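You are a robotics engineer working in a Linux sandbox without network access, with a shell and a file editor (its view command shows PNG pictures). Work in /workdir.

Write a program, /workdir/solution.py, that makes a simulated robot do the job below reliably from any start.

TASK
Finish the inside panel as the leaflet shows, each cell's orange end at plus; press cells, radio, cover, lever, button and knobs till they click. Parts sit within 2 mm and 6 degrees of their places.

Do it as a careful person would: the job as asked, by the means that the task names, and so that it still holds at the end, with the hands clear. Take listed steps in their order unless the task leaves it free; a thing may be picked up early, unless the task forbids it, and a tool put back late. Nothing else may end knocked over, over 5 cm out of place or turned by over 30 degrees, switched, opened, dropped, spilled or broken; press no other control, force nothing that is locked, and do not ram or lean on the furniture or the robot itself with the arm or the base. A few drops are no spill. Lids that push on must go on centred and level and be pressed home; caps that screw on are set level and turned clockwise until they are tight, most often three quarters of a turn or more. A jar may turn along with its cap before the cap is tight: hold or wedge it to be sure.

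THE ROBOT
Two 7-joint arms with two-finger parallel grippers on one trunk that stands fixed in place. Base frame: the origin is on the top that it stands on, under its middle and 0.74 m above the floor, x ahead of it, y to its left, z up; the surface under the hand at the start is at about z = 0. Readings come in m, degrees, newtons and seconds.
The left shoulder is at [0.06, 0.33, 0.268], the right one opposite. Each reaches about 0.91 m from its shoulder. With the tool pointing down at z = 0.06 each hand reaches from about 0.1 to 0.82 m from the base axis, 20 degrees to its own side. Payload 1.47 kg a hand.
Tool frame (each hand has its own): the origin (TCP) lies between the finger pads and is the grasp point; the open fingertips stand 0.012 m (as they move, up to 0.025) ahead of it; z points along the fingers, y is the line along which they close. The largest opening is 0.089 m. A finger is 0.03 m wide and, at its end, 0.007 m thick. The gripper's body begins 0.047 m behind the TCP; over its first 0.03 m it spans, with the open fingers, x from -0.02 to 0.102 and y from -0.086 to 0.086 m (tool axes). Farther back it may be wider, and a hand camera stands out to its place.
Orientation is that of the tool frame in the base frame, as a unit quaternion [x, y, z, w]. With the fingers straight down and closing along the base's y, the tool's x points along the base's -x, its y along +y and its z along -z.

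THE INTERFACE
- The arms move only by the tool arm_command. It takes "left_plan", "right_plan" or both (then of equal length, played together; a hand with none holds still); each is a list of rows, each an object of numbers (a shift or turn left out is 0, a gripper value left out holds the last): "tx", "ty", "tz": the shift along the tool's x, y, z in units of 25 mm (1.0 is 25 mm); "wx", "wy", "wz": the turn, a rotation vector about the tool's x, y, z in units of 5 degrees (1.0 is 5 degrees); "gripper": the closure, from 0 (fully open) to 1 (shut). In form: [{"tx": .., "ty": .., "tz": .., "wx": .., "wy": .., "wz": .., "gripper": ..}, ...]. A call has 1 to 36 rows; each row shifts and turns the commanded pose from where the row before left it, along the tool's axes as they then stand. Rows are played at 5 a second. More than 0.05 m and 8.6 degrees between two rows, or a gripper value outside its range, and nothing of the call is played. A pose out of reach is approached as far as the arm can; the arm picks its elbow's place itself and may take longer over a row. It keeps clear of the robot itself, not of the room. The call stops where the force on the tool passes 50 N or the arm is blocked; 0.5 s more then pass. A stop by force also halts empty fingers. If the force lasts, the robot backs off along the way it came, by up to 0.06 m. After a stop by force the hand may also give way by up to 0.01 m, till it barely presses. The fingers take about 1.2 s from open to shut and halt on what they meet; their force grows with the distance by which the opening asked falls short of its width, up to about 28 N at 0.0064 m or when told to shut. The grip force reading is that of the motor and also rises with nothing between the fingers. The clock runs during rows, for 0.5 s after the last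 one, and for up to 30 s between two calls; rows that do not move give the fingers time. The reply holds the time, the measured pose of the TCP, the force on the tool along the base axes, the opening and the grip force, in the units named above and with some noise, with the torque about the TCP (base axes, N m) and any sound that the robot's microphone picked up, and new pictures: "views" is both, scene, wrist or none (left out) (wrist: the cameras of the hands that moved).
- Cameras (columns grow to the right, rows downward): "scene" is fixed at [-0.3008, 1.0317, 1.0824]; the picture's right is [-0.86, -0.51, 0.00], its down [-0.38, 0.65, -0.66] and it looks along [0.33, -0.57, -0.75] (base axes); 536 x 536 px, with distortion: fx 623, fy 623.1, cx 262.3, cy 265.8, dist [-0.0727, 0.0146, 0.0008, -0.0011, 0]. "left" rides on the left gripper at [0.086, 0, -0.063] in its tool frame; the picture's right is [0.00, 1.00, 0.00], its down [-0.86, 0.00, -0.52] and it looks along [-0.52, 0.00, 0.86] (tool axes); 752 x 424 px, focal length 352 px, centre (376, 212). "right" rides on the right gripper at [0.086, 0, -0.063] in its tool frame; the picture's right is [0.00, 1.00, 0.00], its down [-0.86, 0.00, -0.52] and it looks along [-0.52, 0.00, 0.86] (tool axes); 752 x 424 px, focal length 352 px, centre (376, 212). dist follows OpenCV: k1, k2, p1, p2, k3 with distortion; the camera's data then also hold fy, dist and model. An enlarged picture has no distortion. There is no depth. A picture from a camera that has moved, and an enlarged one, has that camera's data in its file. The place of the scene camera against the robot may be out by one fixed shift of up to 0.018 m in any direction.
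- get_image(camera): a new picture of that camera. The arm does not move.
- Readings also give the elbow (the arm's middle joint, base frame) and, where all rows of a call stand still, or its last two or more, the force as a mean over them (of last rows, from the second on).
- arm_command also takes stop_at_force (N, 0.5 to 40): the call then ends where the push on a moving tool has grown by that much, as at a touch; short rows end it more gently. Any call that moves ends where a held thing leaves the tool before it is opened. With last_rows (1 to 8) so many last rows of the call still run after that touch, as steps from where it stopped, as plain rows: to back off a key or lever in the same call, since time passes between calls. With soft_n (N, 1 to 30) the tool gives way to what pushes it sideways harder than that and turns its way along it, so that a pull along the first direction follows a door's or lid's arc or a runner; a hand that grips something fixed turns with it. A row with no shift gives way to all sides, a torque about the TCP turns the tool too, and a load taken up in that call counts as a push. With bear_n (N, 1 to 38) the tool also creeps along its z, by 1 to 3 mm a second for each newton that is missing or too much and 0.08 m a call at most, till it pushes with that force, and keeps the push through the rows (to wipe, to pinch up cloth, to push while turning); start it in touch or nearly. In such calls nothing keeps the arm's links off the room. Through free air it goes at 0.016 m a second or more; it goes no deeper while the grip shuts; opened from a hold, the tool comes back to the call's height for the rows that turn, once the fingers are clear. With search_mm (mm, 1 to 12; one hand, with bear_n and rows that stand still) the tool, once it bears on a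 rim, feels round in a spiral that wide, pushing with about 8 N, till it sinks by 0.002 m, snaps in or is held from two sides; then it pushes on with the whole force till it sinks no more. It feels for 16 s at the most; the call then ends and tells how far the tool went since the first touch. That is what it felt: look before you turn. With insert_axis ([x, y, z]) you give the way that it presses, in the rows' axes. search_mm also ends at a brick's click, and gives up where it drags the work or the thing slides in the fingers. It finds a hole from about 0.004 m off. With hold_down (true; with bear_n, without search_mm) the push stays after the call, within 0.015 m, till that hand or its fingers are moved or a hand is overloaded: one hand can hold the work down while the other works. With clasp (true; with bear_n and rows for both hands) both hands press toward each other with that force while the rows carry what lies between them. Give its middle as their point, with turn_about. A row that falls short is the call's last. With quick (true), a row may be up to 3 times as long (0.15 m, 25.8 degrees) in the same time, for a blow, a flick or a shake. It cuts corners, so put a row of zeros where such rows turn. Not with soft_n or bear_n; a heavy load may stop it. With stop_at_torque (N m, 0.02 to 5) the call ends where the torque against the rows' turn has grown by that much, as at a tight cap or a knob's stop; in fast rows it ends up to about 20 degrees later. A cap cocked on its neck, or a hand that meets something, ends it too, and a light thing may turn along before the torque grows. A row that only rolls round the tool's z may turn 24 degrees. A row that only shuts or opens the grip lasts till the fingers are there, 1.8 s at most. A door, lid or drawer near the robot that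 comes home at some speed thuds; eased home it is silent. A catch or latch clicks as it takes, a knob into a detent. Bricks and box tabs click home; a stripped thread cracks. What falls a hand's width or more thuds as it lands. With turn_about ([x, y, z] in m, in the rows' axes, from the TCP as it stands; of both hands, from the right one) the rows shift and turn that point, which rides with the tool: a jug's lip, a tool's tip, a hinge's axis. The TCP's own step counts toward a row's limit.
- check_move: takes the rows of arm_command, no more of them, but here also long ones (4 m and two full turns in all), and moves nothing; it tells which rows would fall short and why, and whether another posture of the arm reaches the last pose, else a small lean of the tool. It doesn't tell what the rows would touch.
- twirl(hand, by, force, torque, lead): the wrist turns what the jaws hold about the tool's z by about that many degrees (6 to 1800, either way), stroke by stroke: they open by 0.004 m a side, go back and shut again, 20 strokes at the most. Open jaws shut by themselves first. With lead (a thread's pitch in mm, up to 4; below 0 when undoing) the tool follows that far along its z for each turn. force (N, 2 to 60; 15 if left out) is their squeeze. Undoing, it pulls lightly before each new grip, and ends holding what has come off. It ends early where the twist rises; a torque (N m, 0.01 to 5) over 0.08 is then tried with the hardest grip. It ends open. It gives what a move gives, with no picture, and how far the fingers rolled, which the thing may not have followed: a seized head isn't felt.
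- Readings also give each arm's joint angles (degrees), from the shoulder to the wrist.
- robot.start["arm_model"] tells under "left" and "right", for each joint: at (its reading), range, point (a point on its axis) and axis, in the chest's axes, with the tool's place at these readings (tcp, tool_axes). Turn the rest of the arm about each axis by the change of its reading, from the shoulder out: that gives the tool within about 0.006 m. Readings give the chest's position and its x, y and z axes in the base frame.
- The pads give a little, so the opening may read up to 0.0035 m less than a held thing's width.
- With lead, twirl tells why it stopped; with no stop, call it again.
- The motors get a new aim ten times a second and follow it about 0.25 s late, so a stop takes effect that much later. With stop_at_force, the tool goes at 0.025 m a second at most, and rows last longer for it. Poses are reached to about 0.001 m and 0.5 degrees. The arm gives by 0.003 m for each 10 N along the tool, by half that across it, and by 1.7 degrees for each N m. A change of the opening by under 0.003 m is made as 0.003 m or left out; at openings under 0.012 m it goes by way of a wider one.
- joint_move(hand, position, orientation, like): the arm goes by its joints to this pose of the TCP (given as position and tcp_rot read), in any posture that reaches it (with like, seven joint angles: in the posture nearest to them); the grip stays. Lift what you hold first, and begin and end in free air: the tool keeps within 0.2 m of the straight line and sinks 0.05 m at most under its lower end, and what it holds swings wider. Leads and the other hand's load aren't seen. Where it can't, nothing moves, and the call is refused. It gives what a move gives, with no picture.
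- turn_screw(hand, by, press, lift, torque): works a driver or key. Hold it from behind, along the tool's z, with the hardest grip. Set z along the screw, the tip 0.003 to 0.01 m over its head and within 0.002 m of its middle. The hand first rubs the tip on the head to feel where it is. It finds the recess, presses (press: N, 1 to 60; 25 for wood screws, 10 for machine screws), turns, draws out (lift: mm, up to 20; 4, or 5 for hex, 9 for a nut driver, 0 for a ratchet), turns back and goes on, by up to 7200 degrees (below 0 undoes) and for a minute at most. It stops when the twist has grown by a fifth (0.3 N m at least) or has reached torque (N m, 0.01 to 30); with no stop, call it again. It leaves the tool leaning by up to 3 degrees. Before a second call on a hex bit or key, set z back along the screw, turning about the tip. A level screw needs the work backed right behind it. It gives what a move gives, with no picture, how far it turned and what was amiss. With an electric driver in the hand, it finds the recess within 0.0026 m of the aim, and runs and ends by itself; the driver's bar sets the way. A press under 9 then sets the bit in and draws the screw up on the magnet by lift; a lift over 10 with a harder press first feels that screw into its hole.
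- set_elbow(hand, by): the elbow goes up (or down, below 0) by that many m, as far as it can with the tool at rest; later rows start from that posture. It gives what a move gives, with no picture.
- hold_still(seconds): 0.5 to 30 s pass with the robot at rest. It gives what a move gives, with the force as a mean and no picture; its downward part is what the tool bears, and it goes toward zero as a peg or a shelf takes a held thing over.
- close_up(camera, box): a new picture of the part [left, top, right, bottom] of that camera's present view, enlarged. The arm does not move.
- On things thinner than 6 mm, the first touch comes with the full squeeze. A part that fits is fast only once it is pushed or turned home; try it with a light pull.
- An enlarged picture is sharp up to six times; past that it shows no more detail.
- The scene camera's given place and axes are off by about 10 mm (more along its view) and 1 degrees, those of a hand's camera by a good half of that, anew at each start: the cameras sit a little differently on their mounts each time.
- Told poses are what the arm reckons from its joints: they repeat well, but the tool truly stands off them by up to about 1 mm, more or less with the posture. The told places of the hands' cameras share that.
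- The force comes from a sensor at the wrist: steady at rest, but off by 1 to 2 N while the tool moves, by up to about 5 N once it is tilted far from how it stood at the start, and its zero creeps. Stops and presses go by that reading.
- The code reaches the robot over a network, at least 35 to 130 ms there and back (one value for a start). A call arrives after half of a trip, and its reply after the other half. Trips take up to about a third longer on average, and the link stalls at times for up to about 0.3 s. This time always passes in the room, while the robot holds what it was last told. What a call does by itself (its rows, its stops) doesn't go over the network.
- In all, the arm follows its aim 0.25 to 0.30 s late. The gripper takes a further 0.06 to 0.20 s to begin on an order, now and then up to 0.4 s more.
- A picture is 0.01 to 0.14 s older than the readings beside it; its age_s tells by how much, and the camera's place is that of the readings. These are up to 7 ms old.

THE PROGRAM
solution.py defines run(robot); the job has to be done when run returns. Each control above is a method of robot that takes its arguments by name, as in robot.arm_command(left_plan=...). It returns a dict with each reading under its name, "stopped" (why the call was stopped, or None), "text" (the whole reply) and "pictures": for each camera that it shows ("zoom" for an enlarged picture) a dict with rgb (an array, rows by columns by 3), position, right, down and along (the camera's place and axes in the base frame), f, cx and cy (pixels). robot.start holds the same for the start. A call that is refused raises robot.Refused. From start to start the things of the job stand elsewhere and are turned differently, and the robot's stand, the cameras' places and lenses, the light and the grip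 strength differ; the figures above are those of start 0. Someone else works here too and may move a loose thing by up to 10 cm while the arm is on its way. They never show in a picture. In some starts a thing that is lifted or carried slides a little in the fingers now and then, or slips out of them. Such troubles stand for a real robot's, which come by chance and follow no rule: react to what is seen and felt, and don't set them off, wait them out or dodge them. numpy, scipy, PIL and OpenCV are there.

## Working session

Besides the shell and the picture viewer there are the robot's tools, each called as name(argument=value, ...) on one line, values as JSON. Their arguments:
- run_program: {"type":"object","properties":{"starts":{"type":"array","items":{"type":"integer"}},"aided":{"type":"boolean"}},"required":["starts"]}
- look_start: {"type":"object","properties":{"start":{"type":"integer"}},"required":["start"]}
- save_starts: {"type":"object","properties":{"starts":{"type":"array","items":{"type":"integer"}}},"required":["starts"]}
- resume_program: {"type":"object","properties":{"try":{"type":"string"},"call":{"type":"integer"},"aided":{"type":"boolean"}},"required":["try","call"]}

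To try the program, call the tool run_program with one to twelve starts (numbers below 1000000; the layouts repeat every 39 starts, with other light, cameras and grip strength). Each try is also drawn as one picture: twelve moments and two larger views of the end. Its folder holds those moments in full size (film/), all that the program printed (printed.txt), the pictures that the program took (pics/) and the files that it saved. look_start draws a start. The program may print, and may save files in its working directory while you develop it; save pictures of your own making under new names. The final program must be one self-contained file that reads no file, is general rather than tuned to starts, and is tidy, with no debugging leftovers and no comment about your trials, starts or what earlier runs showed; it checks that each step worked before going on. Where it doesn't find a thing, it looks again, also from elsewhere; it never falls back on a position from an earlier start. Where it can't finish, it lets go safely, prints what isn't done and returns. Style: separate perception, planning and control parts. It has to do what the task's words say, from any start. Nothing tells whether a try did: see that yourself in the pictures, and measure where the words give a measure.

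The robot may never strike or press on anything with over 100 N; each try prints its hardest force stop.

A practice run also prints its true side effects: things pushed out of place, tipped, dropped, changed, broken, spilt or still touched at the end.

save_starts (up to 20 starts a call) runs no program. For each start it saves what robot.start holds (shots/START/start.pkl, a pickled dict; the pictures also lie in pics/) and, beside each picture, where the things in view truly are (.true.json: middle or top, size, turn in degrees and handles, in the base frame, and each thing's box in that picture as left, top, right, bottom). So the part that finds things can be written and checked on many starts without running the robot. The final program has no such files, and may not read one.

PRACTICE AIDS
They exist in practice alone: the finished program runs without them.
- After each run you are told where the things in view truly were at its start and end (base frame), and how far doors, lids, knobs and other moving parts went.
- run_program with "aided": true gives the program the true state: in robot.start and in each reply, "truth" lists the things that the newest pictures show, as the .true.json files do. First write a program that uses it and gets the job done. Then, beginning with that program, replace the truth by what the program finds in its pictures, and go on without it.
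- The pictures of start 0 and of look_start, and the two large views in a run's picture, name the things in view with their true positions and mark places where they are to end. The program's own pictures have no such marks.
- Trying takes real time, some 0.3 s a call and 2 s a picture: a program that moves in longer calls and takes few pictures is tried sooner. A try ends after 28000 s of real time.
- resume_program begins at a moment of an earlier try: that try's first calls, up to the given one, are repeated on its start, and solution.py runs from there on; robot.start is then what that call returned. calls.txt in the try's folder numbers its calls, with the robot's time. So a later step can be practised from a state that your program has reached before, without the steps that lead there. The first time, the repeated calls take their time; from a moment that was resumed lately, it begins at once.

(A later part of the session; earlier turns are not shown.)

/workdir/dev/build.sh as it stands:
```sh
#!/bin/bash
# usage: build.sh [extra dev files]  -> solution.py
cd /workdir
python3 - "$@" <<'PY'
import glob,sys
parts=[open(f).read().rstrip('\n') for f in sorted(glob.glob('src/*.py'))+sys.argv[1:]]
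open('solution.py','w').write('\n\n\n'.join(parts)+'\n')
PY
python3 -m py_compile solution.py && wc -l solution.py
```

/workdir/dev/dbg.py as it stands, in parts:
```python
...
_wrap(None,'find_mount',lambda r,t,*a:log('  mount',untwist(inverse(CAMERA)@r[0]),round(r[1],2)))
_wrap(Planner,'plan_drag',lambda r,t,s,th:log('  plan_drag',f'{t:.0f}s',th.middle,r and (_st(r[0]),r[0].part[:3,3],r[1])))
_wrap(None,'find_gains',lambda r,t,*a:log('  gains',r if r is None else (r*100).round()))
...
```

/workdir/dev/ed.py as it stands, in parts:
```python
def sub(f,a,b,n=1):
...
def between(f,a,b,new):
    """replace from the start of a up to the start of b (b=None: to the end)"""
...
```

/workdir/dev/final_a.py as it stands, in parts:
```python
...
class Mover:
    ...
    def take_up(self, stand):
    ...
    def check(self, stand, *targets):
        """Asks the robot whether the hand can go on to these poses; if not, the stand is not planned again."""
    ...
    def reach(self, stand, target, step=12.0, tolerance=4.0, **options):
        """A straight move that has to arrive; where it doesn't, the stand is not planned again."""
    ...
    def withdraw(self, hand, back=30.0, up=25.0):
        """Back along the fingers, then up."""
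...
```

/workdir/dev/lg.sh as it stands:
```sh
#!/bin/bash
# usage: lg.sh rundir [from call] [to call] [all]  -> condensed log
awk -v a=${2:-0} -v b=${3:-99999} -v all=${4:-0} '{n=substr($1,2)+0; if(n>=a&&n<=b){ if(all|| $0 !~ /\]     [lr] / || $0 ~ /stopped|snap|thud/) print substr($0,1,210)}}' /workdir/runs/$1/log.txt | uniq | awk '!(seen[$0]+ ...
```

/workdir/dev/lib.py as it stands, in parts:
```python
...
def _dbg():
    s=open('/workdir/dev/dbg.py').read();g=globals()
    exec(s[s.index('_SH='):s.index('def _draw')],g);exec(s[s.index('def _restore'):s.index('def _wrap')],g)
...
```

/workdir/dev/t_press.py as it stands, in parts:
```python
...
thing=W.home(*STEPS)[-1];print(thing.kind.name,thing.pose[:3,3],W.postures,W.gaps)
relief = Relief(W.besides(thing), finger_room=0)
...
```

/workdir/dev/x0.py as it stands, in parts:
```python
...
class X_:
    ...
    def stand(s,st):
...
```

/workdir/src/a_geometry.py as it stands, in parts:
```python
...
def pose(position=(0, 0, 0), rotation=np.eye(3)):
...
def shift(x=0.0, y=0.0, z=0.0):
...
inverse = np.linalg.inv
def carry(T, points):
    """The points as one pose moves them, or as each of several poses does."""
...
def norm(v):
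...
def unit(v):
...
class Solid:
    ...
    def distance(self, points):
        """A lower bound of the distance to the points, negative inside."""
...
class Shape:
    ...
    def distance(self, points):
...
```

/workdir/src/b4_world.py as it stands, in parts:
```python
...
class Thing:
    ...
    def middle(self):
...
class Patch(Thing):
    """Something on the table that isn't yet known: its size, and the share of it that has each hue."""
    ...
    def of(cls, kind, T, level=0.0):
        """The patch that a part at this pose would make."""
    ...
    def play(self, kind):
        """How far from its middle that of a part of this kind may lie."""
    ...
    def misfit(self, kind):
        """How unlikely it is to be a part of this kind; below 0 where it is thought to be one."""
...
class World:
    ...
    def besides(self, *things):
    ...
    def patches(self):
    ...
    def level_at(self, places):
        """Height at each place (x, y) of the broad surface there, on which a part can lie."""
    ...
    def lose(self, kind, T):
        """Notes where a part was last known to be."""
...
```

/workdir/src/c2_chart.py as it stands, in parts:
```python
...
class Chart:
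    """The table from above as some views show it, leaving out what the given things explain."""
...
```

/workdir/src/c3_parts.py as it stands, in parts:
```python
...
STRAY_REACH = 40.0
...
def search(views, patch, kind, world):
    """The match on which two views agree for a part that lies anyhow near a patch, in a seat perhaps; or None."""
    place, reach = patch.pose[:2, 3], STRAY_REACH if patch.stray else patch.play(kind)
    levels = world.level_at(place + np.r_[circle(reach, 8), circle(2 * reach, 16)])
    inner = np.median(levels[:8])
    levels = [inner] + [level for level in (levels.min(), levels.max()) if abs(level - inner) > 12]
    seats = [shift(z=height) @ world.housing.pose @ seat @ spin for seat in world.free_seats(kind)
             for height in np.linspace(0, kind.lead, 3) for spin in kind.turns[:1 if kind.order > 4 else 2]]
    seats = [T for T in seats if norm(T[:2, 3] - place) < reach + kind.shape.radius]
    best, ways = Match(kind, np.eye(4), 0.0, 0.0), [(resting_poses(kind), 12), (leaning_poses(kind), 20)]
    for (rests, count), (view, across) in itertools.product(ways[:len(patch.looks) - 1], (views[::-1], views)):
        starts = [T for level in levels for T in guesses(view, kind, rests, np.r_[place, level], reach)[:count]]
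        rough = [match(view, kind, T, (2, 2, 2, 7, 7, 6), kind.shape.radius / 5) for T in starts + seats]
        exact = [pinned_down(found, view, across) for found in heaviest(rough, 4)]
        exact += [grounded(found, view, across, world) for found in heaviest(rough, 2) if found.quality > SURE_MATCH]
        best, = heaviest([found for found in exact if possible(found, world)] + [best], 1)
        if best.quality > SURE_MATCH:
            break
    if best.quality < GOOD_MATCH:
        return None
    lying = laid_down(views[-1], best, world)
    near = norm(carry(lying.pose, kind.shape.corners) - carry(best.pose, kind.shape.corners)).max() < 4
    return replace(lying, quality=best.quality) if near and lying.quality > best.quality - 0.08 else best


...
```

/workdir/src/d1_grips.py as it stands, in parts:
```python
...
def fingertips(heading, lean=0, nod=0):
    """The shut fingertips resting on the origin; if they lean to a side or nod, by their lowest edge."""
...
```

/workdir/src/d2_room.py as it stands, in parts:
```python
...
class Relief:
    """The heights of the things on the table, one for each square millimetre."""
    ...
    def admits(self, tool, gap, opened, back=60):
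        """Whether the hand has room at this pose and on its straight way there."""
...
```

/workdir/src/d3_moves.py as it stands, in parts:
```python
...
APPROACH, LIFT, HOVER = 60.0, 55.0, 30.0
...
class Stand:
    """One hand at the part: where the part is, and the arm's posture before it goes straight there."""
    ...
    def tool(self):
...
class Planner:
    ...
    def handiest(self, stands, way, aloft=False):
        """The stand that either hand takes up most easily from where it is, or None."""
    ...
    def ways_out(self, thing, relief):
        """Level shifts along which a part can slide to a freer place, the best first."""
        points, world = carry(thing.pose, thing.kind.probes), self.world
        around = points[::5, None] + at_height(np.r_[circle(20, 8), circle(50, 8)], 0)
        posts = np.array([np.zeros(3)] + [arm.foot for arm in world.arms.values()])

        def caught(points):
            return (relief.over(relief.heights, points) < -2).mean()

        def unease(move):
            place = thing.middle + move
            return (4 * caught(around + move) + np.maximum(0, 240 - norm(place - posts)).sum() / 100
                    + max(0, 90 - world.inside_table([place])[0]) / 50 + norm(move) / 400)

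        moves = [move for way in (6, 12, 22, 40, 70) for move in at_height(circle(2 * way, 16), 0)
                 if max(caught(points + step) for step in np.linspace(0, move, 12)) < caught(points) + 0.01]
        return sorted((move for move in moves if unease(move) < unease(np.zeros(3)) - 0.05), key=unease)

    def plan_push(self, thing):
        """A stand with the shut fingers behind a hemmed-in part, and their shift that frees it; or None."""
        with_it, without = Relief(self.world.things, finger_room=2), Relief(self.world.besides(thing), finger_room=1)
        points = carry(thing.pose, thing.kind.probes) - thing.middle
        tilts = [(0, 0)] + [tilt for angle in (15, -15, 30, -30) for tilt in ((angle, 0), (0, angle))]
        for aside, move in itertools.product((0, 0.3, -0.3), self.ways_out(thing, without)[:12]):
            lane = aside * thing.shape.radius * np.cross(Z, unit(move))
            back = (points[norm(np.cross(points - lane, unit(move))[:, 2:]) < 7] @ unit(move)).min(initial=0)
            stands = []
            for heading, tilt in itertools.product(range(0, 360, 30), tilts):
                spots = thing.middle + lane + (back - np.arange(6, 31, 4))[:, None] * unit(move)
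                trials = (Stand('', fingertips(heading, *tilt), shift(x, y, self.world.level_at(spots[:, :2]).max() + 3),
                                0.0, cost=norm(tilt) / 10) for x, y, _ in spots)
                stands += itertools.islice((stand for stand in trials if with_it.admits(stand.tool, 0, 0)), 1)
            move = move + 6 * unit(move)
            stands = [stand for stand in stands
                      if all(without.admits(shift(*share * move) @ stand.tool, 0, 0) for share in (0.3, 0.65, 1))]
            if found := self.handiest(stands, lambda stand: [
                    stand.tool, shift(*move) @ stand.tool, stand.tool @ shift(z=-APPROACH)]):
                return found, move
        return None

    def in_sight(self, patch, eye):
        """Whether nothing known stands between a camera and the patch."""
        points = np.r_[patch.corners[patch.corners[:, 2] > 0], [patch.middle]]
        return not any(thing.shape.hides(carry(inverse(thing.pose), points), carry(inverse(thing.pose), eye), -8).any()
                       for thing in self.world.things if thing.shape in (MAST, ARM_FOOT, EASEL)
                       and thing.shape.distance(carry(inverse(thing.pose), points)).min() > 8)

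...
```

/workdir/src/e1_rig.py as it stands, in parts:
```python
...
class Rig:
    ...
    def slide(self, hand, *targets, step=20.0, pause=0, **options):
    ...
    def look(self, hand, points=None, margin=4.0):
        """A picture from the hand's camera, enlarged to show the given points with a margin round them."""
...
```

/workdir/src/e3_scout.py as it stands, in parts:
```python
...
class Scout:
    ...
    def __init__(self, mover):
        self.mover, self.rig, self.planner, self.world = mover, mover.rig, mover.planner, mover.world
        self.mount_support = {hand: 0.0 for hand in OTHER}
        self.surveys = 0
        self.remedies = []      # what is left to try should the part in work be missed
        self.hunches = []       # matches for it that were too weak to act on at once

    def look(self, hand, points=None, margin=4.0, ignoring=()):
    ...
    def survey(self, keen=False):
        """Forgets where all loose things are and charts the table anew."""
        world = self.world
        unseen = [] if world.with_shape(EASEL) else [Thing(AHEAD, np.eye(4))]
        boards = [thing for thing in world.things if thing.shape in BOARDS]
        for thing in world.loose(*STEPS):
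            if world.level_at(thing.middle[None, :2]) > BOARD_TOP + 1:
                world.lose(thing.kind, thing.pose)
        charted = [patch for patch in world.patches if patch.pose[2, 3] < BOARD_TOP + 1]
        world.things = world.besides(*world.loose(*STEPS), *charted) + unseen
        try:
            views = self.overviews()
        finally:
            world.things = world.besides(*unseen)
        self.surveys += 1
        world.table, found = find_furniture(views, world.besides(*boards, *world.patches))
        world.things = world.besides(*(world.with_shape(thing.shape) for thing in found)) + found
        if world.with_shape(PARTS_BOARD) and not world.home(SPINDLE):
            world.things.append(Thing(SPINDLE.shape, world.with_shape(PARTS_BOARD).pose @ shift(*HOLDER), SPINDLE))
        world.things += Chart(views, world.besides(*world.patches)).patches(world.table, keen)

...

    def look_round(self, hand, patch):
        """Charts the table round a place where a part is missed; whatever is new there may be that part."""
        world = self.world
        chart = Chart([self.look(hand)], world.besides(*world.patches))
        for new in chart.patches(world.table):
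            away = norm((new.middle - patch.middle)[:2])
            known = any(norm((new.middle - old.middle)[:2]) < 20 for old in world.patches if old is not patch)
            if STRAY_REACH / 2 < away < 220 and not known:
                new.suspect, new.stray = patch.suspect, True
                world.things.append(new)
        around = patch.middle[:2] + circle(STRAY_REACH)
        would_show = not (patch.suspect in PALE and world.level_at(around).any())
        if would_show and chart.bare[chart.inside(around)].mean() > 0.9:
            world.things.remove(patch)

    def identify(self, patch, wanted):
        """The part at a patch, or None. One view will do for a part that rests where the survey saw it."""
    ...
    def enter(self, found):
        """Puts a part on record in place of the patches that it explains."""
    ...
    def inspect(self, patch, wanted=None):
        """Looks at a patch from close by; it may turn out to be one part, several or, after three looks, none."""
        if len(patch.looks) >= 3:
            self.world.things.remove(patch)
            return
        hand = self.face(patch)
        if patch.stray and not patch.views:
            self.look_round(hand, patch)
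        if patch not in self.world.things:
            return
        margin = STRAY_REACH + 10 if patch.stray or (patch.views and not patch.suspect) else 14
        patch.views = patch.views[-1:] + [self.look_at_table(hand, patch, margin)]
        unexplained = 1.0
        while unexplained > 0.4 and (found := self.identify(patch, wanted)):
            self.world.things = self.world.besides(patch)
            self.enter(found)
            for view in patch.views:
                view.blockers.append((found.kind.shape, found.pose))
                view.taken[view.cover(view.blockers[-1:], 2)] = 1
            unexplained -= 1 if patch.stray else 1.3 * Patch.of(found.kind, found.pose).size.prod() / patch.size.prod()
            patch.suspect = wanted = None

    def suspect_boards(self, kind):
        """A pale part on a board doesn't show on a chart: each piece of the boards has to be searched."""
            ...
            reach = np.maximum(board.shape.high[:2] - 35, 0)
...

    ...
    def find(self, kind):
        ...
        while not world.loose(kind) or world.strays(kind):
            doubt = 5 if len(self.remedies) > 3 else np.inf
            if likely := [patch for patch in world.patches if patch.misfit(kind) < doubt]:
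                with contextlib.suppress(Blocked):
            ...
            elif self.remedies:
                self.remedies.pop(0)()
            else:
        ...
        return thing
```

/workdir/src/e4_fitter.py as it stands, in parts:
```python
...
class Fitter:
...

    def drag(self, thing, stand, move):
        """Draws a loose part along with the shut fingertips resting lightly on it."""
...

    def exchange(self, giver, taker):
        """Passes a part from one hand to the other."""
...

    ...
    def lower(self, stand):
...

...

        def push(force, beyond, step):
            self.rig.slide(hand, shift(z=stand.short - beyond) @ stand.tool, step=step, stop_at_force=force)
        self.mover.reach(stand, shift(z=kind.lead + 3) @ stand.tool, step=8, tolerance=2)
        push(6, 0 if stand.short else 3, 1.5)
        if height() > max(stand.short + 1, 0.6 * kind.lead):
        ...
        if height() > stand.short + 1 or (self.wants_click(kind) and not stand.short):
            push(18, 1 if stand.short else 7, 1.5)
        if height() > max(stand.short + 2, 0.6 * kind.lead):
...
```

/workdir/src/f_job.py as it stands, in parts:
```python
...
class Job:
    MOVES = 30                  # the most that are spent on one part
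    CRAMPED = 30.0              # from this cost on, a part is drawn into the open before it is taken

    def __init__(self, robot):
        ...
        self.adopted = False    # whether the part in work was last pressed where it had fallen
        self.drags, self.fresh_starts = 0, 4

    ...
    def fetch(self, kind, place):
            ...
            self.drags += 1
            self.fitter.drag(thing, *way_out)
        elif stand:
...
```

```bash
cd /workdir && python3 - <<'E'
exec(open('/workdir/dev/ed.py').read())
between('d3','    def plan_push(self, thing):','    def in_sight(','''    def behind(self, thing, relief, way, aside):
        """Yields stands with the shut fingers close behind a part that is to go this way, one for each turn of them."""
        across = np.cross(Z, way)
        points = carry(thing.pose, thing.kind.probes) - thing.middle
        back = (points[np.abs(points @ across - aside) < 7] @ way).min(initial=0)
        spots = thing.middle + aside * across + (back - np.arange(4, 31, 4))[:, None] * way
        spots[:, 2] = self.world.level_at(spots[:, :2]) + 3
        tilts = [(0, 0)] + [tilt for angle in (15, -15, 30, -30) for tilt in ((angle, 0), (0, angle))]
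        for heading, tilt in itertools.product(range(0, 360, 30), tilts):
            stands = (Stand('', fingertips(heading, *tilt), shift(*spot), 0.0, cost=norm(tilt) / 10) for spot in spots)
            yield from itertools.islice((stand for stand in stands if relief.admits(stand.tool, 0, 0)), 1)

    def plan_push(self, thing):
        """A stand behind a hemmed-in part, and the shift of the hand that brings it into the open; or None."""
        with_it, without = Relief(self.world.things, finger_room=2), Relief(self.world.besides(thing), finger_room=1)
        for aside, move in itertools.product((0, 0.3, -0.3), self.ways_out(thing, without)[:12]):
            stands = [stand for stand in self.behind(thing, with_it, unit(move), aside * thing.shape.radius)
                      if all(without.admits(shift(*share * move) @ stand.tool, 0, 0) for share in (0.3, 0.65, 1))]
            if found := self.handiest(stands, lambda stand: [
                    stand.tool, shift(*move) @ stand.tool, stand.tool @ shift(z=-APPROACH)]):
                return found, move
        return None

''')
sub('d3','for way in (6, 12, 22, 40, 70) for move','for way in (10, 18, 30, 50, 80) for move')
between('e4','    def drag(self, thing, stand, move):','    def exchange(','''    def push(self, thing, stand, move):
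        """Slides a loose part along with the side of the shut fingers."""
        hand = stand.hand
        self.mover.take_up(stand)
        self.mover.check(stand, stand.tool, shift(*move) @ stand.tool)
        try:
            self.mover.reach(stand, stand.tool @ shift(z=-APPROACH * 0.6))
            self.mover.reach(stand, stand.tool, step=4, tolerance=2.2, stop_at_force=6)
            self.rig.slide(hand, shift(*move) @ stand.tool, step=4, stop_at_force=8)
            self.rig.slide(hand, shift(*-5 * unit(move)) @ self.rig.aims[hand])
        finally:
            self.world.things.remove(thing)
            self.world.lose(thing.kind, shift(*(self.rig.tool(hand) - stand.tool)[:2, 3]) @ thing.pose)
            self.mover.withdraw(hand, APPROACH, up=0)

''')
sub('e4','        def push(force, beyond, step):','        def sink(force, beyond, step):')
sub('e4','        push(6, 0 if','        sink(6, 0 if')
sub('e4','            push(18, 1 if','            sink(18, 1 if')
sub('f_job','a part is drawn into the open','a part is pushed into the open')
sub('f_job','self.drags','self.pushes',0)
sub('f_job','plan_drag','plan_push')
sub('f_job','fitter.drag(','fitter.push(')
sub('/workdir/dev/dbg.py','plan_drag','plan_push',0)
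sub('/workdir/dev/t_drag.py','plan_drag','plan_push',0)
# touching parts
sub('c3','place, reach = patch.pose[:2, 3], STRAY_REACH if patch.stray else patch.play(kind)','place, reach = patch.pose[:2, 3], max(STRAY_REACH * patch.stray, patch.play(kind))')
sub('e3','''        world = self.world
        chart = Chart([self.look(hand)], world.besides(*world.patches))
        for new in chart.patches(world.table):''','''        world, chart = self.world, self.chart_from(hand)
        for new in chart.patches(world.table):''')
sub('e3','if STRAY_REACH / 2 < away < 220 and not known:','if STRAY_REACH / 2 < away < 220 and new.size[1] < 220 and not known:')
sub('e3','''    def look_round(self, hand, patch):''','''    def chart_from(self, hand):
        """What this hand's camera shows of the table besides the things that are known."""
        return Chart([self.look(hand)], self.world.besides(*self.world.patches))

    def look_round(self, hand, patch):''')
between('e3','        unexplained = 1.0\n','    def suspect_boards(','''        if found := self.identify(patch, wanted):
            self.world.things.remove(patch)
            self.enter(found)
            if (patch.size > Patch.of(found.kind, found.pose).size + 12).any():
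                self.world.things += self.rest_of(patch, hand)

    def rest_of(self, patch, hand):
        """What the parts on record leave unexplained of a patch: parts that touch make one patch together."""
        return [rest for rest in self.chart_from(hand).patches(self.world.table)
                if rest.size[0] > 9 and patch.shape.distance(carry(inverse(patch.pose), rest.middle)) < 3]

''')
sub('e3','''Looks at a patch from close by; it may turn out to be one part, several or, after three looks, none.''','''Looks at a patch from close by; it may turn out to be a part or, after three looks, none.''')
sub('e3','''        self.hunches = []
        self.remedies = [self.survey''','''        self.hunches, self.doubt = [], 5
        self.remedies = [self.survey''')
sub('e3','''        self.hunches = []       # matches''','''        self.doubt = 5          # the misfit up to which a patch is worth a look for it
        self.hunches = []       # matches''')
sub('e3','''            doubt = 5 if len(self.remedies) > 3 else np.inf
''','')
sub('e3','patch.misfit(kind) < doubt]','patch.misfit(kind) < self.doubt]')
sub('e3','''                self.remedies.pop(0)()''','''                self.doubt = np.inf
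                self.remedies.pop(0)()''')
E
awk 'length>120' src/*.py; OMP_NUM_THREADS=1 python3 dev/t_drag.py; sed -n 1,60p src/a_geometry.py | head -5; grep -n "def distance" -A6 src/a_geometry.py
```

```text
lever [ 47.32 217.44   9.89] tilt 20 -> ('left', np.float64(6.6), 30, array([  4.12, 235.33,   3.  ]), array([ 73.91, -30.61,   0.  ])) 1s
   then take ('right', np.float64(8.1), 20)
runs/029_start127/s0737.pkl
button [ 244.28 -114.49   50.53] tilt 93 -> None 0s
runs/031_start175/s0242.pkl
cell [ 240.75 -556.84   12.11] tilt 0 -> None 0s
runs/032_start180/s0418.pkl
thumb knob [170.27 317.77  12.94] tilt 0 -> ('left', np.float64(7.8), 30, array([162.45, 350.78,   3.  ]), array([ 19.13, -46.19,   0.  ])) 2s
   then take ('right', np.float64(13.8), 15)
(0, 20) 4 [ 270.45 -239.58   25.  ] [20.] take ('right', np.float64(20.9), 28, 37, 30)
(0, 30) 0 [ 270.44 -229.58   25.  ] [20.] take ('right', np.float64(20.3), 28, 42, 30)
(14, 30) 0 [ 284.44 -229.57   25.  ] [20.] take None
radio [ 284.44 -229.57   25.  ] tilt 90 -> ('left', np.float64(1.0), 0, array([ 284.44, -213.07,   38.  ]), array([ -0., -30.,   0.])) 2s
   then take ('left', np.float64(5.5), 15)
(10, 25) 40 [ 280.45 -234.57   25.  ] [20.] take ('left', np.float64(9.3), 25, 30, 30)
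(0, 0) 45 [ 270.46 -259.58   25.  ] [20.] take ('left', np.float64(6.4), 28, 33, 0)
"""Assembles the inside panel as its leaflet shows.

Lengths are in millimetres and angles in degrees; poses are 4 x 4 matrices.
The parts of this file: geometry, models, perception, planning, control and the job.
"""
152:    def distance(self, points):
153-        """A lower bound of the distance to the points, negative inside."""
154-        return (points @ self.planes[:, :3].T + self.planes[:, 3]).max(axis=-1)
155-
156-    def roof(self, T, places):
157-        """Height of the solid's top over each place (x, y) when it stands at T; nothing where it isn't."""
158-        planes = self.planes @ inverse(T)
--
188:    def distance(self, points):
189-        return np.min([solid.distance(points) for solid in self.solids], axis=0)
190-
191-    def seen_from(self, eye):
192-        """Indices of the edge points in sight, and which of them lie on the rim of their solid."""
193-        sight = unit(eye - self.points)
194-        one, two = (self.one * sight).sum(axis=1) > 0, (self.two * sight).sum(axis=1) > 0
```

```bash
cd /workdir && python3 - <<'E'
exec(open('/workdir/dev/ed.py').read())
sub('d3','''        tilts = [(0, 0)] + [tilt for angle in (15, -15, 30, -30) for tilt in ((angle, 0), (0, angle))]
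        for heading, tilt in itertools.product(range(0, 360, 30), tilts):''','''        spots = spots[spots[:, 2] < thing.middle[2] + 1]
        tilts = [(0, 0)] + [tilt for angle in (15, -15, 30, -30) for tilt in ((angle, 0), (0, angle))]
        for heading, tilt in itertools.product(range(0, 360, 30), tilts):''')
E
sed -n 298,302p runs/038_start264/calls.txt; sed -n 205,209p runs/038_start252/calls.txt; echo /workdir/runs/038_start264/s0300.pkl > dev/resume.txt; ls runs/038_start264/s03*; dev/build.sh dev/dbg.py
```

```text
298 561.1 s arm_command
299 563.8 s arm_command
300 565.7 s arm_command
301 568.3 s arm_command
302 572.8 s joint_move
205 380.4 s arm_command
206 382.3 s arm_command
207 384.9 s hold_still
208 387.6 s arm_command
209 389.0 s joint_move
runs/038_start264/s0300.pkl
runs/038_start264/s0310.pkl
runs/038_start264/s0336.pkl
runs/038_start264/s0358.pkl
runs/038_start264/s0383.pkl
2850 solution.py
```

resume_program(try="038_start264", call=300)

```text
start 264: the program ran to its end; ended at 876 s after 126 calls; force stops 0; side effects: none; picture: runs/039_start264/film.png
truly, at the start (base frame, m): cell carrier middle [0.376, -0.306, 0.011], turned 156.0 degrees; return spring cassette middle [0.213, 0.193, 0.009], turned 63.0 degrees; lever spindle middle [0.351, 0.257, 0.025], turned -91.0 degrees; radio module middle [0.383, -0.125, 0.005], turned 94.0 degrees; alkaline cell middle [0.27, -0.401, 0.012], turned -106.0 degrees; alkaline cell middle [0.256, -0.447, 0.012], turned 74.0 degrees; alkaline cell middle [0.243, -0.493, 0.012], turned 74.0 degrees; alkaline cell middle [0.23, -0.539, 0.012], turned -106.0 degrees; cell cover middle [0.415, -0.526, 0.009], turned -35.0 degrees; paddle lever middle [0.048, 0.217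, 0.01], turned -143.0 degrees; lever button middle [0.365, 0.012, 0.007], turned 116.0 degrees; thumb turn knob middle [0.106, -0.136, 0.013], turned -178.0 degrees; privacy turn knob middle [0.184, -0.123, 0.012], turned -90.0 degrees; inside panel leaflet middle [0.582, -0.168, 0.133], turned -89.0 degrees; inside panel housing middle [0.27, -0.15, 0.022], turned -90.0 degrees; lever parts board middle [0.385, 0.181, 0.013], turned -91.0 degrees
truly, at the end (base frame, m): return spring cassette middle [0.27, -0.138, 0.034], turned -90.0 degrees; radio module middle [0.269, -0.19, 0.033], turned -90.0 degrees; cell cover middle [0.27, -0.26, 0.044], turned 90.0 degrees; paddle lever middle [0.27, -0.164, 0.059], turned -90.0 degrees; lever button middle [0.27, -0.138, 0.075], turned -150.0 degrees; thumb turn knob middle [0.27, -0.082, 0.039], turned -89.0 degrees; privacy turn knob middle [0.27, -0.034, 0.039], turned -90.0 degrees
[424, 0 retries] All parts are fitted.
[426, 0 retries] end clock 876.4 cpu 101 wall 377
```

```bash
cd /workdir && dev/lg.sh 039_start264 300 345 1 | cut -c1-230; echo /workdir/runs/038_start252/s0207.pkl > dev/resume.txt
```

```text
[300 565.7] ADVANCE lever
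[300 565.7]   plan_look 1s right cost 5.3 tilt 10 w 88.8 open 89 short 0.0 grip [  81.8  155.4  165.1 -151.1   87.3   13.2]
[301 568.3]     r grip 0.00 p [ 269.  -138.8  139.1] e [0.2 0.2 0.2] gap 88.8 F [ 0.1 -0.1 -0.1]   
[302 572.8]     r joint_move p [ 81.5 155.2 165.5] e [-0.3 -0.2  0.4] gap 88.8 F [ 0.1  0.  -0.2]   
[303 572.8]   recognise 5s [ 44.4 220.3] [56.6 98.4] ['lever'] -> ('lever', 0.84, False, array([ 48.1, 216.9,   9.7]), 20, None)
[305 572.8]   recognise 9s [ 63.5 204.5] [ 9.9 25.5] ['button', 'thumb knob', 'privacy knob'] -> None
[305 572.8]   plan_look 1s right cost 7.4 tilt 5 w 88.8 open 89 short 0.0 grip [  -3.8  165.6  269.3   45.3 -169.2    2. ]
[306 592.3]     r joint_move p [ 89.3 108.9 180.5] e [-0.3  0.2 -0. ] gap 88.8 F [ 0.1  0.1 -0.1]   
[307 596.8]     r joint_move p [ 56.7  81.8 196.9] e [-0.4  0.6  0.6] gap 88.8 F [ 0.2 -0.1 -0.2]   
[308 598.0]     r joint_move p [ -3.8 166.2 269.4] e [-0.   0.6  0.1] gap 88.8 F [ 0.1 -0.2 -0.1]   
[309 598.0]   recognise 12s [ 63.5 204.5] [ 9.9 25.5] ['button', 'thumb knob', 'privacy knob', 'lever'] -> None
[309 598.0]   plan_take 4s right cost 16.3 tilt 5 w 35.0 open 49 short 0.0 grip [  -0.   -46.4   45.1  119.3 -119.3   15.7]
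[310 615.7]     r grip 0.45 p [ -3.5 165.8 269. ] e [ 0.3  0.2 -0.3] gap 48.8 F [ 0.2 -0.1 -0.1]   
[311 618.0]     r joint_move p [ 268.8 -139.2  139.4] e [-0.3 -0.6  0.3] gap 48.8 F [-0.1 -0.1 -0.1]   
[312 620.3]     r joint_move p [ 19.3 196.   90.2] e [-0.5  0.1  0.1] gap 48.8 F [ 0.  -0.1  0. ]   
[314 620.3]   confirm lever [-0.1  0.  -0.1 -0.1  0.1  0.1] 0.99 [ 48.  216.9   9.6]
[315 622.3]     r rows3  p [ 21.6 196.6  66.5] e [ 0.1 -0.6  0.3] gap 48.8 F [-0.1 -0.1  0. ]   
[316 624.7]     r rows9 stop_at_force=6 p [ 24.  198.9  29.5] e [ 0.2 -0.  -0.8] gap 48.8 F [ 0.1 -0.2  0. ]   
[317 626.4]     r grip 1.00 p [ 23.9 198.9  29.9] e [ 0.1 -0.  -0.4] gap 34.8 F [ 0.  -0.2  0.1]   
[318 628.7]     r rows8  p [ 20.5 196.   84.4] e [ 0.1 -0.5 -0.3] gap 34.8 F [-0.2 -0.1 -1. ]   
[319 628.7]   in hand lever [-0.1 -0.1  0.5  0.1 -0.1 -0.1] sup 0.77 0.91
[319 628.7] ADVANCE lever
[319 628.7]   plan_put 0s right cost 2.6 tilt 15 w 34.8 open 39 short 0 grip [  -0.   -46.4   45.2  119.1 -119.6   15.7]
[320 631.7]     r joint_move p [185.4  83.6 157.3] e [ 0.5 -0.1  0.3] gap 34.8 F [-0.1 -0.1 -1.1]   
[321 636.8]     r joint_move p [ 269.  -185.2  135.3] e [-0.1 -0.1  0.1] gap 34.8 F [ 0.1 -0.1 -1. ]   
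[322 638.1]     r rows3  p [ 269.1 -185.4  121.1] e [ 0.  -0.3 -0.1] gap 34.8 F [-0.1 -0.2 -0.8]   
[324 638.1]   in hand lever [ 0.   0.  -0.1  0.   0.1  0.1] sup 0.74 0.86
[324 638.1]   socket housing moved [ 1.1 -0.5  0.  -0.  -0.   0. ] sup [0.65, 0.63] base [-0. -0.  0. -0. -0. -0.] at [ 270.4 -139.1   43. ]
[325 640.9]     r rows3  p [ 270.1 -186.1  108. ] e [-0.2 -0.6 -0.1] gap 34.8 F [ 0.1 -0.4 -0.8]   
[326 644.7]     r rows16 stop_at_force=6 p [ 270.3 -185.7   89.1] e [0. 0. 0.] gap 34.8 F [-0.3 -0.9  0.5] stopped in row 15   
[327 646.5]     r rows6 stop_at_force=18 p [ 270.9 -185.7   85.5] e [0. 0. 0.] gap 34.8 F [-2.9 -6.5 13.5]   
[327 646.5]   lowered to -2.6
[328 649.1]     r grip 0.56 p [ 271.  -185.4   88.6] e [0.1 0.3 3.1] gap 38.5 F [-0.1 -0.2 -0.1]   
[329 650.9]     r rows6  p [ 270.4 -177.3  135.8] e [0. 0. 0.] gap 38.5 F [-0.2  0.1 -0.1]   
[329 650.9] ADVANCE lever
[329 650.9]   plan_press 0s right cost 0.6 tilt 0 w 0.0 open 0 short 0.0 grip [  -0.    -0.    24.3 -127.3  127.3    0. ]
[330 652.7]     r grip 1.00 p [ 270.6 -177.3  135.4] e [ 0.2  0.  -0.4] gap 0.0 F [ 0.  -0.2  0. ]   
[331 653.7]     r joint_move p [ 269.5 -157.1  155.5] e [0.  0.2 0.3] gap 0.0 F [-0.2 -0.3 -0.1]   
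[332 654.8]     r joint_move p [ 270.  -139.   128.4] e [-0.4  0.1  0.1] gap 0.0 F [-0.1 -0.3  0.1]   
[333 656.0]     r rows3  p [ 270.  -139.3  106.3] e [-0.4 -0.2  0. ] gap 0.0 F [ 0.  -0.2  0.1]   
[334 658.4]     r rows9 stop_at_force=14 p [ 270.7 -138.7   99.9] e [0. 0. 0.] gap 0.0 F [-0.7 -0.4  1.4] stopped in row 8 (  
[335 660.5]     r rows8 stop_at_force=28 p [ 271.2 -138.4   99.9] e [0. 0. 0.] gap 0.0 F [ 0.1 -0.5  1.9] stopped in row 7 (  
[336 663.1]     r rows11 stop_at_force=40 p [ 271.  -138.4   98.4] e [0. 0. 0.] gap 0.0 F [-0.4 -0.6  1.7] stopped in row 10  snap 
[337 665.0]     r rows6  p [ 271.1 -138.3  153.7] e [-0.1  0.1  0.3] gap 0.0 F [ 0.  -0.2  0. ]   
[337 665.0]   pressed; clicks 1
[337 665.0] ADVANCE button
[337 665.0]   plan_look 1s right cost 3.7 tilt 5 w 88.8 open 89 short 0.0 grip [ 365.   -21.8  179.4  124.7 -124.7    5.4]
[338 667.8]     r grip 0.00 p [ 270.8 -138.6  153.1] e [-0.4 -0.2 -0.3] gap 88.8 F [ 0.  -0.1  0. ]   
[339 669.4]     r joint_move p [365.1 -21.8 179.2] e [ 0.1 -0.  -0.2] gap 88.8 F [-0.2 -0.2 -0.1]   
[340 669.4]   recognise 8s [365.  12.] [22. 24.] ['button', 'thumb knob', 'privacy knob'] -> ('button', 0.94, False, array([364.8,  11.4,   7.2]), 0, None)
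[340 669.4]   plan_take 3s right cost 9.2 tilt 0 w 20.6 open 35 short 0.0 grip [ -0.    0.   32.5 180.    0.    0. ]
[341 683.0]     r grip 0.61 p [365.1 -21.8 179. ] e [ 0.1 -0.  -0.4] gap 34.3 F [ 0.1 -0.4  0. ]   
[342 685.6]     r joint_move p [365.2  11.3  92.2] e [ 0.4  0.  -0.3] gap 34.3 F [ 0.1 -0.2  0.1]   
[344 685.6]   confirm button [ 0.2  0.3 -0.2 -0.  -0.  -0.8] 0.95 [365.   11.8   7.1]
[345 687.7]     r rows4  p [365.   11.3  68.1] e [ 0.  -0.4 -0.2] gap 34.3 F [-0.1 -0.4  0.1]   
```

resume_program(try="038_start252", call=207)

```text
start 252: the program ran to its end; ended at 1610 s after 510 calls; force stops 0; side effects: none; picture: runs/040_start252/film.png
truly, at the start (base frame, m): cell carrier middle [0.318, -0.137, 0.011], turned -20.0 degrees; return spring cassette middle [0.074, 0.215, 0.009], turned -134.0 degrees; lever spindle middle [0.101, 0.593, 0.025], turned -93.0 degrees; radio module middle [0.3, -0.003, 0.005], turned 114.0 degrees; alkaline cell middle [0.103, 0.021, 0.012], turned -87.0 degrees; alkaline cell middle [0.106, -0.027, 0.012], turned 93.0 degrees; alkaline cell middle [0.109, -0.075, 0.012], turned 93.0 degrees; alkaline cell middle [0.112, -0.123, 0.012], turned -87.0 degrees; paddle lever middle [0.162, 0.694, 0.01], turned 163.0 degrees; lever button middle [0.407, 0.539, 0.007], turned 170.0 degrees; thumb turn knob middle [0.387, 0.382, 0.013], turned 77.0 degrees; privacy turn knob middle [0.141, 0.214, 0.013], turned -149.0 degrees; inside panel leaflet middle [0.547, 0.16, 0.133], turned -92.0 degrees; inside panel housing middle [0.22, 0.2, 0.022], turned -90.0 degrees; lever parts board middle [0.133, 0.516, 0.013], turned -93.0 degrees; cell board middle [0.108, -0.052, 0.005], turned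 -87.0 degrees
truly, at the end (base frame, m): return spring cassette middle [0.22, 0.213, 0.034], turned -90.0 degrees; radio module middle [0.22, 0.16, 0.033], turned 90.0 degrees; cell cover middle [0.22, 0.09, 0.044], turned -89.0 degrees; paddle lever middle [0.22, 0.186, 0.059], turned -90.0 degrees; lever button middle [0.22, 0.212, 0.075], turned -150.0 degrees; thumb turn knob middle [0.22, 0.268, 0.039], turned 91.0 degrees; privacy turn knob middle [0.22, 0.316, 0.039], turned -89.0 degrees
[715, 17 retries] All parts are fitted.
[717, 17 retries] end clock 1610.4 cpu 510 wall 1562
```

```bash
cd /workdir; dev/lg.sh 040_start252 207 720 | grep -v "plan_look\|in hand\|socket\|lowered\|plan_press" | cut -c1-170 | head -130
```

```text
[207 384.9] ADVANCE cell
[211 390.3]   look round False [([213.0, -291.0], [79.0, 143.0])]
[214 395.0]   look round True [([213.0, -291.0], [79.0, 143.0])]
[221 407.4]   search 8s [ 213.3 -290.7    0. ] [ 79.4 142.9] cell -> (0.82, array([ 237.7, -236.9,    4.1]), 0, [2.0, 2.0])
[223 407.4]   recognise 3s [ 222.  -309.4] [ 72.6 106.7] ['cover'] -> ('cover', 0.71, False, array([ 216.5, -309.2,    8.7]), 1, None)
[223 407.4]   plan_take 2s left cost 10.5 tilt 0 w 14.3 open 28 short 0.0 grip [  7.5   0.   22.6 180.    0.    0. ]
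[231 435.1]   confirm cell [ 2.3  0.2  3.   0.2 -0.5 -0.9] 0.93 [ 238.9 -237.1    7. ]
[231 435.1] PRINT Trying again: the cell lies a little otherwise than it seemed.
[231 435.1] ADVANCE cell
[231 435.1]   plan_take 1s left cost 9.8 tilt 0 w 14.3 open 28 short 0.0 grip [  7.5   0.   21.3 180.    0.    0. ]
[233 435.1]   confirm cell [-0.   0.   0.2  0.1 -0.1 -0. ] 0.93 [ 238.9 -237.1    7.2]
[241 448.5] ADVANCE cell
[241 448.5]   plan_put 0s left cost 1.6 tilt 0 w 14.0 open 18 short 9 grip [  7.5   0.   22.1 179.9  -0.    0.5]
[249 460.4] ADVANCE cell
[254 471.3]     l rows15 stop_at_force=14 p [221.9  55.8  60.8] e [0. 0. 0.] gap 0.0 F [-0.7 -0.4  1.2] stopped in row 15  snap 
[255 473.1]   pressed; clicks 1
[255 473.1] ADVANCE cover
[255 473.1]   plan_take 1s right cost 12.3 tilt 15 w 12.0 open 26 short 0.0 grip [   6.3    0.    36.4 -178.5   -0.    23.5]
[262 486.3]   confirm cover [ 2.   0.5 -0.1  0.4 -0.5 -0.6] 0.99 [ 218.4 -308.7    8.6]
[264 491.9]     r rows10 stop_at_force=6 p [ 224.8 -306.6   37.6] e [0. 0. 0.] gap 26.0 F [-0.1  0.5  1.1] stopped in row 10   
[267 495.8] ADVANCE cover
[267 495.8]   plan_put 0s right cost 2.4 tilt 15 w 11.5 open 16 short 0 grip [   7.6    0.3   37.2 -178.4    0.2   23.8]
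[273 504.9]     r rows8 stop_at_force=6 p [228.1  90.4  74.1] e [0. 0. 0.] gap 11.5 F [-1.1  0.3  1.5] stopped in row 8 (  
[274 507.1]     r rows6 stop_at_force=18 p [227.6  90.4  72.5] e [0. 0. 0.] gap 11.5 F [-2.3  1.8  0.8] stopped in row 6 ( snap 
[276 510.1] ADVANCE cassette
[279 515.0]   recognise 5s [ 77. 216.] [36. 38.] ['cassette'] -> ('cassette', 0.8, False, array([ 73.5, 213.7,   9. ]), 0, None)
[280 515.0]   recognise 9s [142. 219.] [28. 34.] ['privacy knob', 'thumb knob'] -> ('privacy knob', 0.84, False, array([140.2, 213.5,  13. ]), 0, None)
[280 515.0]   plan_take 5s right cost 19.1 tilt 15 w 22.0 open 36 short 0.0 grip [  3.3  -0.9  39.1  21.6 163.7  -2.8]
[285 538.0]   confirm cassette [ 0.2  0.9 -0.  -0.1 -0.1  0. ] 0.85 [ 73.8 214.6   8.9]
[290 546.5] ADVANCE cassette
[290 546.5]   plan_put 0s right cost 2.3 tilt 15 w 21.5 open 26 short 0 grip [  2.5  -0.9  38.6  21.4 163.7  -2.6]
[298 559.9]     r rows11 stop_at_force=6 p [217.9 213.3  71.8] e [0. 0. 0.] gap 21.5 F [-0.6  0.4  0.5] stopped in row 7 (  
[299 568.2]     r rows4 bear_n=6 search_mm=3.5 p [216.8 213.7  63.2] e [0. 0. 0.] gap 21.5 F [-0.1  0.6  0.6] stopped in row 4 (right hand): it sank and bears again, or i
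[301 571.3] ADVANCE spindle
[306 581.0]   recognise 5s [159.3 698. ] [42.5 95.1] ['lever'] -> ('lever', 0.83, False, array([161.4, 695. ,   9.7]), 20, None)
[306 581.0]   plan_take 1s left cost 11.7 tilt 15 w 8.0 open 22 short 0.0 grip [  0.    7.3  47.2 119.3 119.3 -15.7]
[310 590.6]   confirm spindle [-0.3 -1.3  0.1  0.   0.1 -0.3] 0.88 [101.3 593.7  25.1]
[315 599.2] ADVANCE spindle
[315 599.2]   plan_put 0s left cost 5.5 tilt 14 w 8.0 open 12 short 4 grip [ -0.1   6.6  47.1 119.9 120.1 -14.6]
[323 613.3] ADVANCE spindle
[330 631.1]     r rows10 stop_at_force=8 p [220.1 213.8  84.1] e [0. 0. 0.] gap 0.0 F [0.2 0.4 0.8] stopped in row 10   
[331 633.0]   pressed; clicks 0
[331 633.0] ADVANCE lever
[331 633.0]   plan_take 1s left cost 11.7 tilt 35 w 35.0 open 49 short 0.0 grip [  -0.    -4.    41.3 -119.3  119.3   15.7]
[337 644.1]   confirm lever [ 0.3 -0.7  0.   0.1  0.4 -0.1] 1.0 [161.7 694.3   9.7]
[342 654.6]   !! arm_command the lever slipped out of the fingers
[342 654.6] PRINT Trying again: the lever slipped out of the fingers.
[342 654.6] ADVANCE lever
[345 658.8]   look round False [([150.0, 651.0], [57.0, 101.0]), ([167.0, 525.0], [10.0, 14.0])]
[347 660.5]   look round True [([150.0, 651.0], [57.0, 101.0]), ([167.0, 525.0], [10.0, 14.0])]
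[350 663.0]   look round False [([150.0, 651.0], [57.0, 101.0]), ([92.0, 406.0], [11.0, 21.0])]
[352 665.2]   look round True [([150.0, 651.0], [57.0, 101.0]), ([92.0, 406.0], [11.0, 21.0])]
[355 668.7]   search 17s [150.  650.7   0. ] [ 56.6 100.9] lever -> (0.79, array([148. , 649.1,  17.6]), 175, None)
[356 668.7]   plan_take 3s left cost 17.8 tilt 5 w 24.0 open 38 short 0.0 grip [ 0.   0.  -7.9  0.   0.   0. ]
[360 694.9]   confirm lever [ 0.7  0.3  0.8  0.2  0.1 -0. ] 0.85 [148.7 649.4  18.4]
[365 705.0] PRINT Trying again: the fingers missed the lever.
[365 705.0] ADVANCE lever
[366 705.0]   look round False [([210.0, 708.0], [17.0, 94.0])]
[369 708.7]   look round True [([210.0, 708.0], [17.0, 94.0]), ([101.0, 543.0], [6.0, 14.0]), ([167.0, 524.0], [12.0, 14.0])]
[372 711.4]   look round False [([210.0, 708.0], [17.0, 94.0]), ([167.0, 524.0], [12.0, 14.0]), ([87.0, 407.0], [10.0, 14.0])]
[373 711.4]   look round True [([210.0, 708.0], [17.0, 94.0]), ([167.0, 524.0], [12.0, 14.0]), ([87.0, 407.0], [10.0, 14.0])]
[376 714.3]   look round True [([210.0, 708.0], [17.0, 94.0]), ([167.0, 524.0], [12.0, 14.0]), ([87.0, 407.0], [10.0, 14.0])]
[379 717.6]   search 16s [210.5 707.7   0. ] [16.6 94.3] lever -> (0.75, array([215.2, 716. ,  15.3]), 180, None)
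[379 717.6]   plan_take 3s left cost 17.6 tilt 0 w 24.0 open 38 short 0.0 grip [ 0.   0.  -7.9  0.   0.   0. ]
[383 741.4]   confirm lever [ 1.   0.3  0.3  0.1 -0.1  0. ] 0.91 [216.2 716.3  15.6]
[388 750.3] PRINT Trying again: the fingers missed the lever.
[388 750.3] ADVANCE lever
[389 750.3]   look round True [([216.0, 716.0], [35.0, 94.0]), ([100.0, 543.0], [6.0, 16.0])]
[393 755.4]   search 17s [216.2 716.3   0. ] [35. 94.] lever -> (0.82, array([214.3, 716.6,  15.4]), 180, None)
[393 755.4]   plan_take 3s left cost 17.6 tilt 0 w 24.0 open 38 short 0.0 grip [ 0.   0.  -7.9  0.   0.  30. ]
[397 780.6]   confirm lever [ 1.2  0.2 -0.   0.1 -0.3  0. ] 0.84 [215.4 716.8  15.3]
[402 790.2] PRINT Trying again: the fingers missed the lever.
[402 790.2] ADVANCE lever
[405 793.3]   look round True [([215.0, 717.0], [35.0, 94.0])]
[408 797.0]   search 17s [215.5 716.8   0. ] [35. 94.] lever -> (0.75, array([213.7, 718. ,  15.4]), 180, None)
[408 797.0]   plan_take 3s left cost 17.6 tilt 0 w 24.0 open 38 short 0.0 grip [   0.     0.    -7.9   -0.    -0.  -135. ]
[412 821.6]   confirm lever [ 0.5 -0.8 -0.1 -0.1  0.1 -0. ] 0.86 [214.1 717.2  15.3]
[417 830.9] PRINT Trying again: the fingers missed the lever.
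[417 830.9] ADVANCE lever
[418 830.9]   look round True [([214.0, 717.0], [35.0, 94.0])]
[422 836.4]   search 17s [214.1 717.2   0. ] [35. 94.] lever -> (0.84, array([214. , 718.7,  15.4]), 180, None)
[422 836.4]   plan_take 3s left cost 17.6 tilt 0 w 24.0 open 38 short 0.0 grip [   0.     0.    -7.9   -0.    -0.  -120. ]
[426 861.4]   confirm lever [ 0.1 -0.8 -0.   0.1  0.1 -0.2] 0.8 [214.2 717.9  15.4]
[431 870.7] PRINT Trying again: the fingers missed the lever.
[431 870.7] ADVANCE lever
[432 870.7]   look round True [([214.0, 718.0], [35.0, 94.0])]
[436 875.8]   search 17s [214.2 717.9   0. ] [35. 94.] lever -> (0.8, array([214. , 719. ,  15.4]), 180, None)
[436 875.8]   plan_take 3s left cost 17.6 tilt 0 w 24.0 open 38 short 0.0 grip [   0.     0.    -7.9   -0.    -0.  -150. ]
[440 900.9]   confirm lever [-0.2 -0.9 -0.   0.1  0.1 -0.1] 0.88 [213.8 718.1  15.4]
[445 910.6] PRINT Trying again: the fingers missed the lever.
[445 910.6] ADVANCE lever
[446 910.6]   look round True [([214.0, 718.0], [35.0, 94.0])]
[450 915.8]   search 15s [213.8 718.1   0. ] [35. 94.] lever -> (0.84, array([213.2, 719.2,  15.4]), 180, None)
[450 915.8]   plan_take 3s left cost 17.6 tilt 0 w 24.0 open 38 short 0.0 grip [   0.     0.    -7.9   -0.    -0.  -105. ]
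[454 938.0]   confirm lever [ 0.3 -0.5 -0.1  0.2 -0.1  0. ] 0.86 [213.5 718.7  15.3]
[459 947.5] PRINT Trying again: the fingers missed the lever.
[459 947.5] ADVANCE lever
[460 947.5]   look round True [([214.0, 719.0], [35.0, 94.0])]
[464 953.0]   search 18s [213.5 718.7   0. ] [35. 94.] lever -> (0.82, array([213.7, 719.3,  15.4]), 180, None)
[464 953.0]   plan_take 3s left cost 17.6 tilt 0 w 24.0 open 38 short 0.0 grip [  0.    0.   -7.9  -0.   -0.  -90. ]
[468 979.0]   confirm lever [-0.1 -0.7  0.   0.1  0.1 -0. ] 0.81 [213.6 718.5  15.4]
[473 988.4] PRINT Trying again: the fingers missed the lever.
[473 988.4] ADVANCE lever
[474 988.4]   look round True [([214.0, 719.0], [35.0, 94.0]), ([167.0, 527.0], [6.0, 14.0]), ([176.0, 630.0], [4.0, 24.0])]
[478 994.1]   search 17s [213.6 718.6   0. ] [35. 94.] lever -> (0.76, array([214.2, 719.4,  15.5]), 180, None)
[478 994.1]   plan_take 3s left cost 17.6 tilt 0 w 24.0 open 38 short 0.0 grip [  0.    0.   -7.9   0.    0.  -75. ]
[482 1018.5]   confirm lever [-0.6 -0.4 -0.1 -0.   0.   0. ] 0.65 [213.6 718.9  15.4]
[487 1027.8] PRINT Trying again: the fingers missed the lever.
[487 1027.8] ADVANCE lever
[488 1027.8]   look round True [([214.0, 719.0], [35.0, 94.0]), ([98.0, 541.0], [6.0, 16.0]), ([167.0, 526.0], [8.0, 14.0]), ([182.0, 631.0], [6.0, 20.0])]
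[492 1033.5]   search 35s [213.6 719.    0. ] [35. 94.] lever -> (0.7, array([213.6, 719.1,  13.1]), 177, None)
[494 1065.3]   look round False [([214.0, 719.0], [35.0, 94.0]), ([167.0, 526.0], [8.0, 14.0]), ([182.0, 631.0], [6.0, 20.0]), ([88.0, 407.0], [10.0, 16.0])]
[495 1065.3]   look round True [([214.0, 719.0], [35.0, 94.0]), ([167.0, 526.0], [8.0, 14.0]), ([182.0, 631.0], [6.0, 20.0]), ([88.0, 407.0], [10.0, 16.0])]
[498 1068.9]   look round True [([214.0, 719.0], [35.0, 94.0]), ([167.0, 526.0], [8.0, 14.0]), ([182.0, 631.0], [6.0, 20.0]), ([88.0, 407.0], [10.0, 16.0])]
[501 1072.7]   look round True [([214.0, 719.0], [35.0, 94.0]), ([167.0, 526.0], [8.0, 14.0]), ([182.0, 631.0], [6.0, 20.0]), ([88.0, 407.0], [10.0, 16.0])]
[504 1077.6]   search 18s [213.6 719.    0. ] [35. 94.] lever -> (0.85, array([214.6, 718.5,  15.4]), 180, None)
[504 1077.6]   plan_take 3s left cost 17.6 tilt 0 w 24.0 open 38 short 0.0 grip [  0.    0.   -7.9   0.    0.  105. ]
[508 1101.1]   confirm lever [-0.8  0.1 -0.1 -0.2 -0.1  0. ] 0.84 [213.8 718.6  15.3]
[513 1110.4] PRINT Trying again: the fingers missed the lever.
[513 1110.4] ADVANCE lever
[516 1113.6]   look round True [([214.0, 719.0], [35.0, 94.0])]
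[519 1117.1]   search 17s [213.8 718.5   0. ] [35. 94.] lever -> (0.86, array([213.7, 719.5,  15.4]), 180, None)
[519 1117.1]   plan_take 3s left cost 17.6 tilt 0 w 24.0 open 38 short 0.0 grip [ 0.   0.  -7.9  0.   0.  90. ]
[523 1141.2]   confirm lever [ 0.1 -0.9 -0.  -0.  -0.1 -0.1] 0.97 [213.8 718.6  15.4]
[528 1150.8] PRINT Trying again: the fingers missed the lever.
[528 1150.8] ADVANCE lever
[531 1153.9]   look round True [([214.0, 719.0], [35.0, 94.0])]
[534 1157.5]   search 17s [213.8 718.6   0. ] [35. 94.] lever -> (0.84, array([213.7, 719.5,  15.4]), 180, None)
[534 1157.5]   plan_take 3s left cost 17.6 tilt 0 w 24.0 open 38 short 0.0 grip [ 0.   0.  -7.9  0.   0.  75. ]
[538 1181.8]   confirm lever [ 0.1 -0.8 -0.1 -0.3  0.  -0. ] 0.91 [213.7 718.7  15.3]
```

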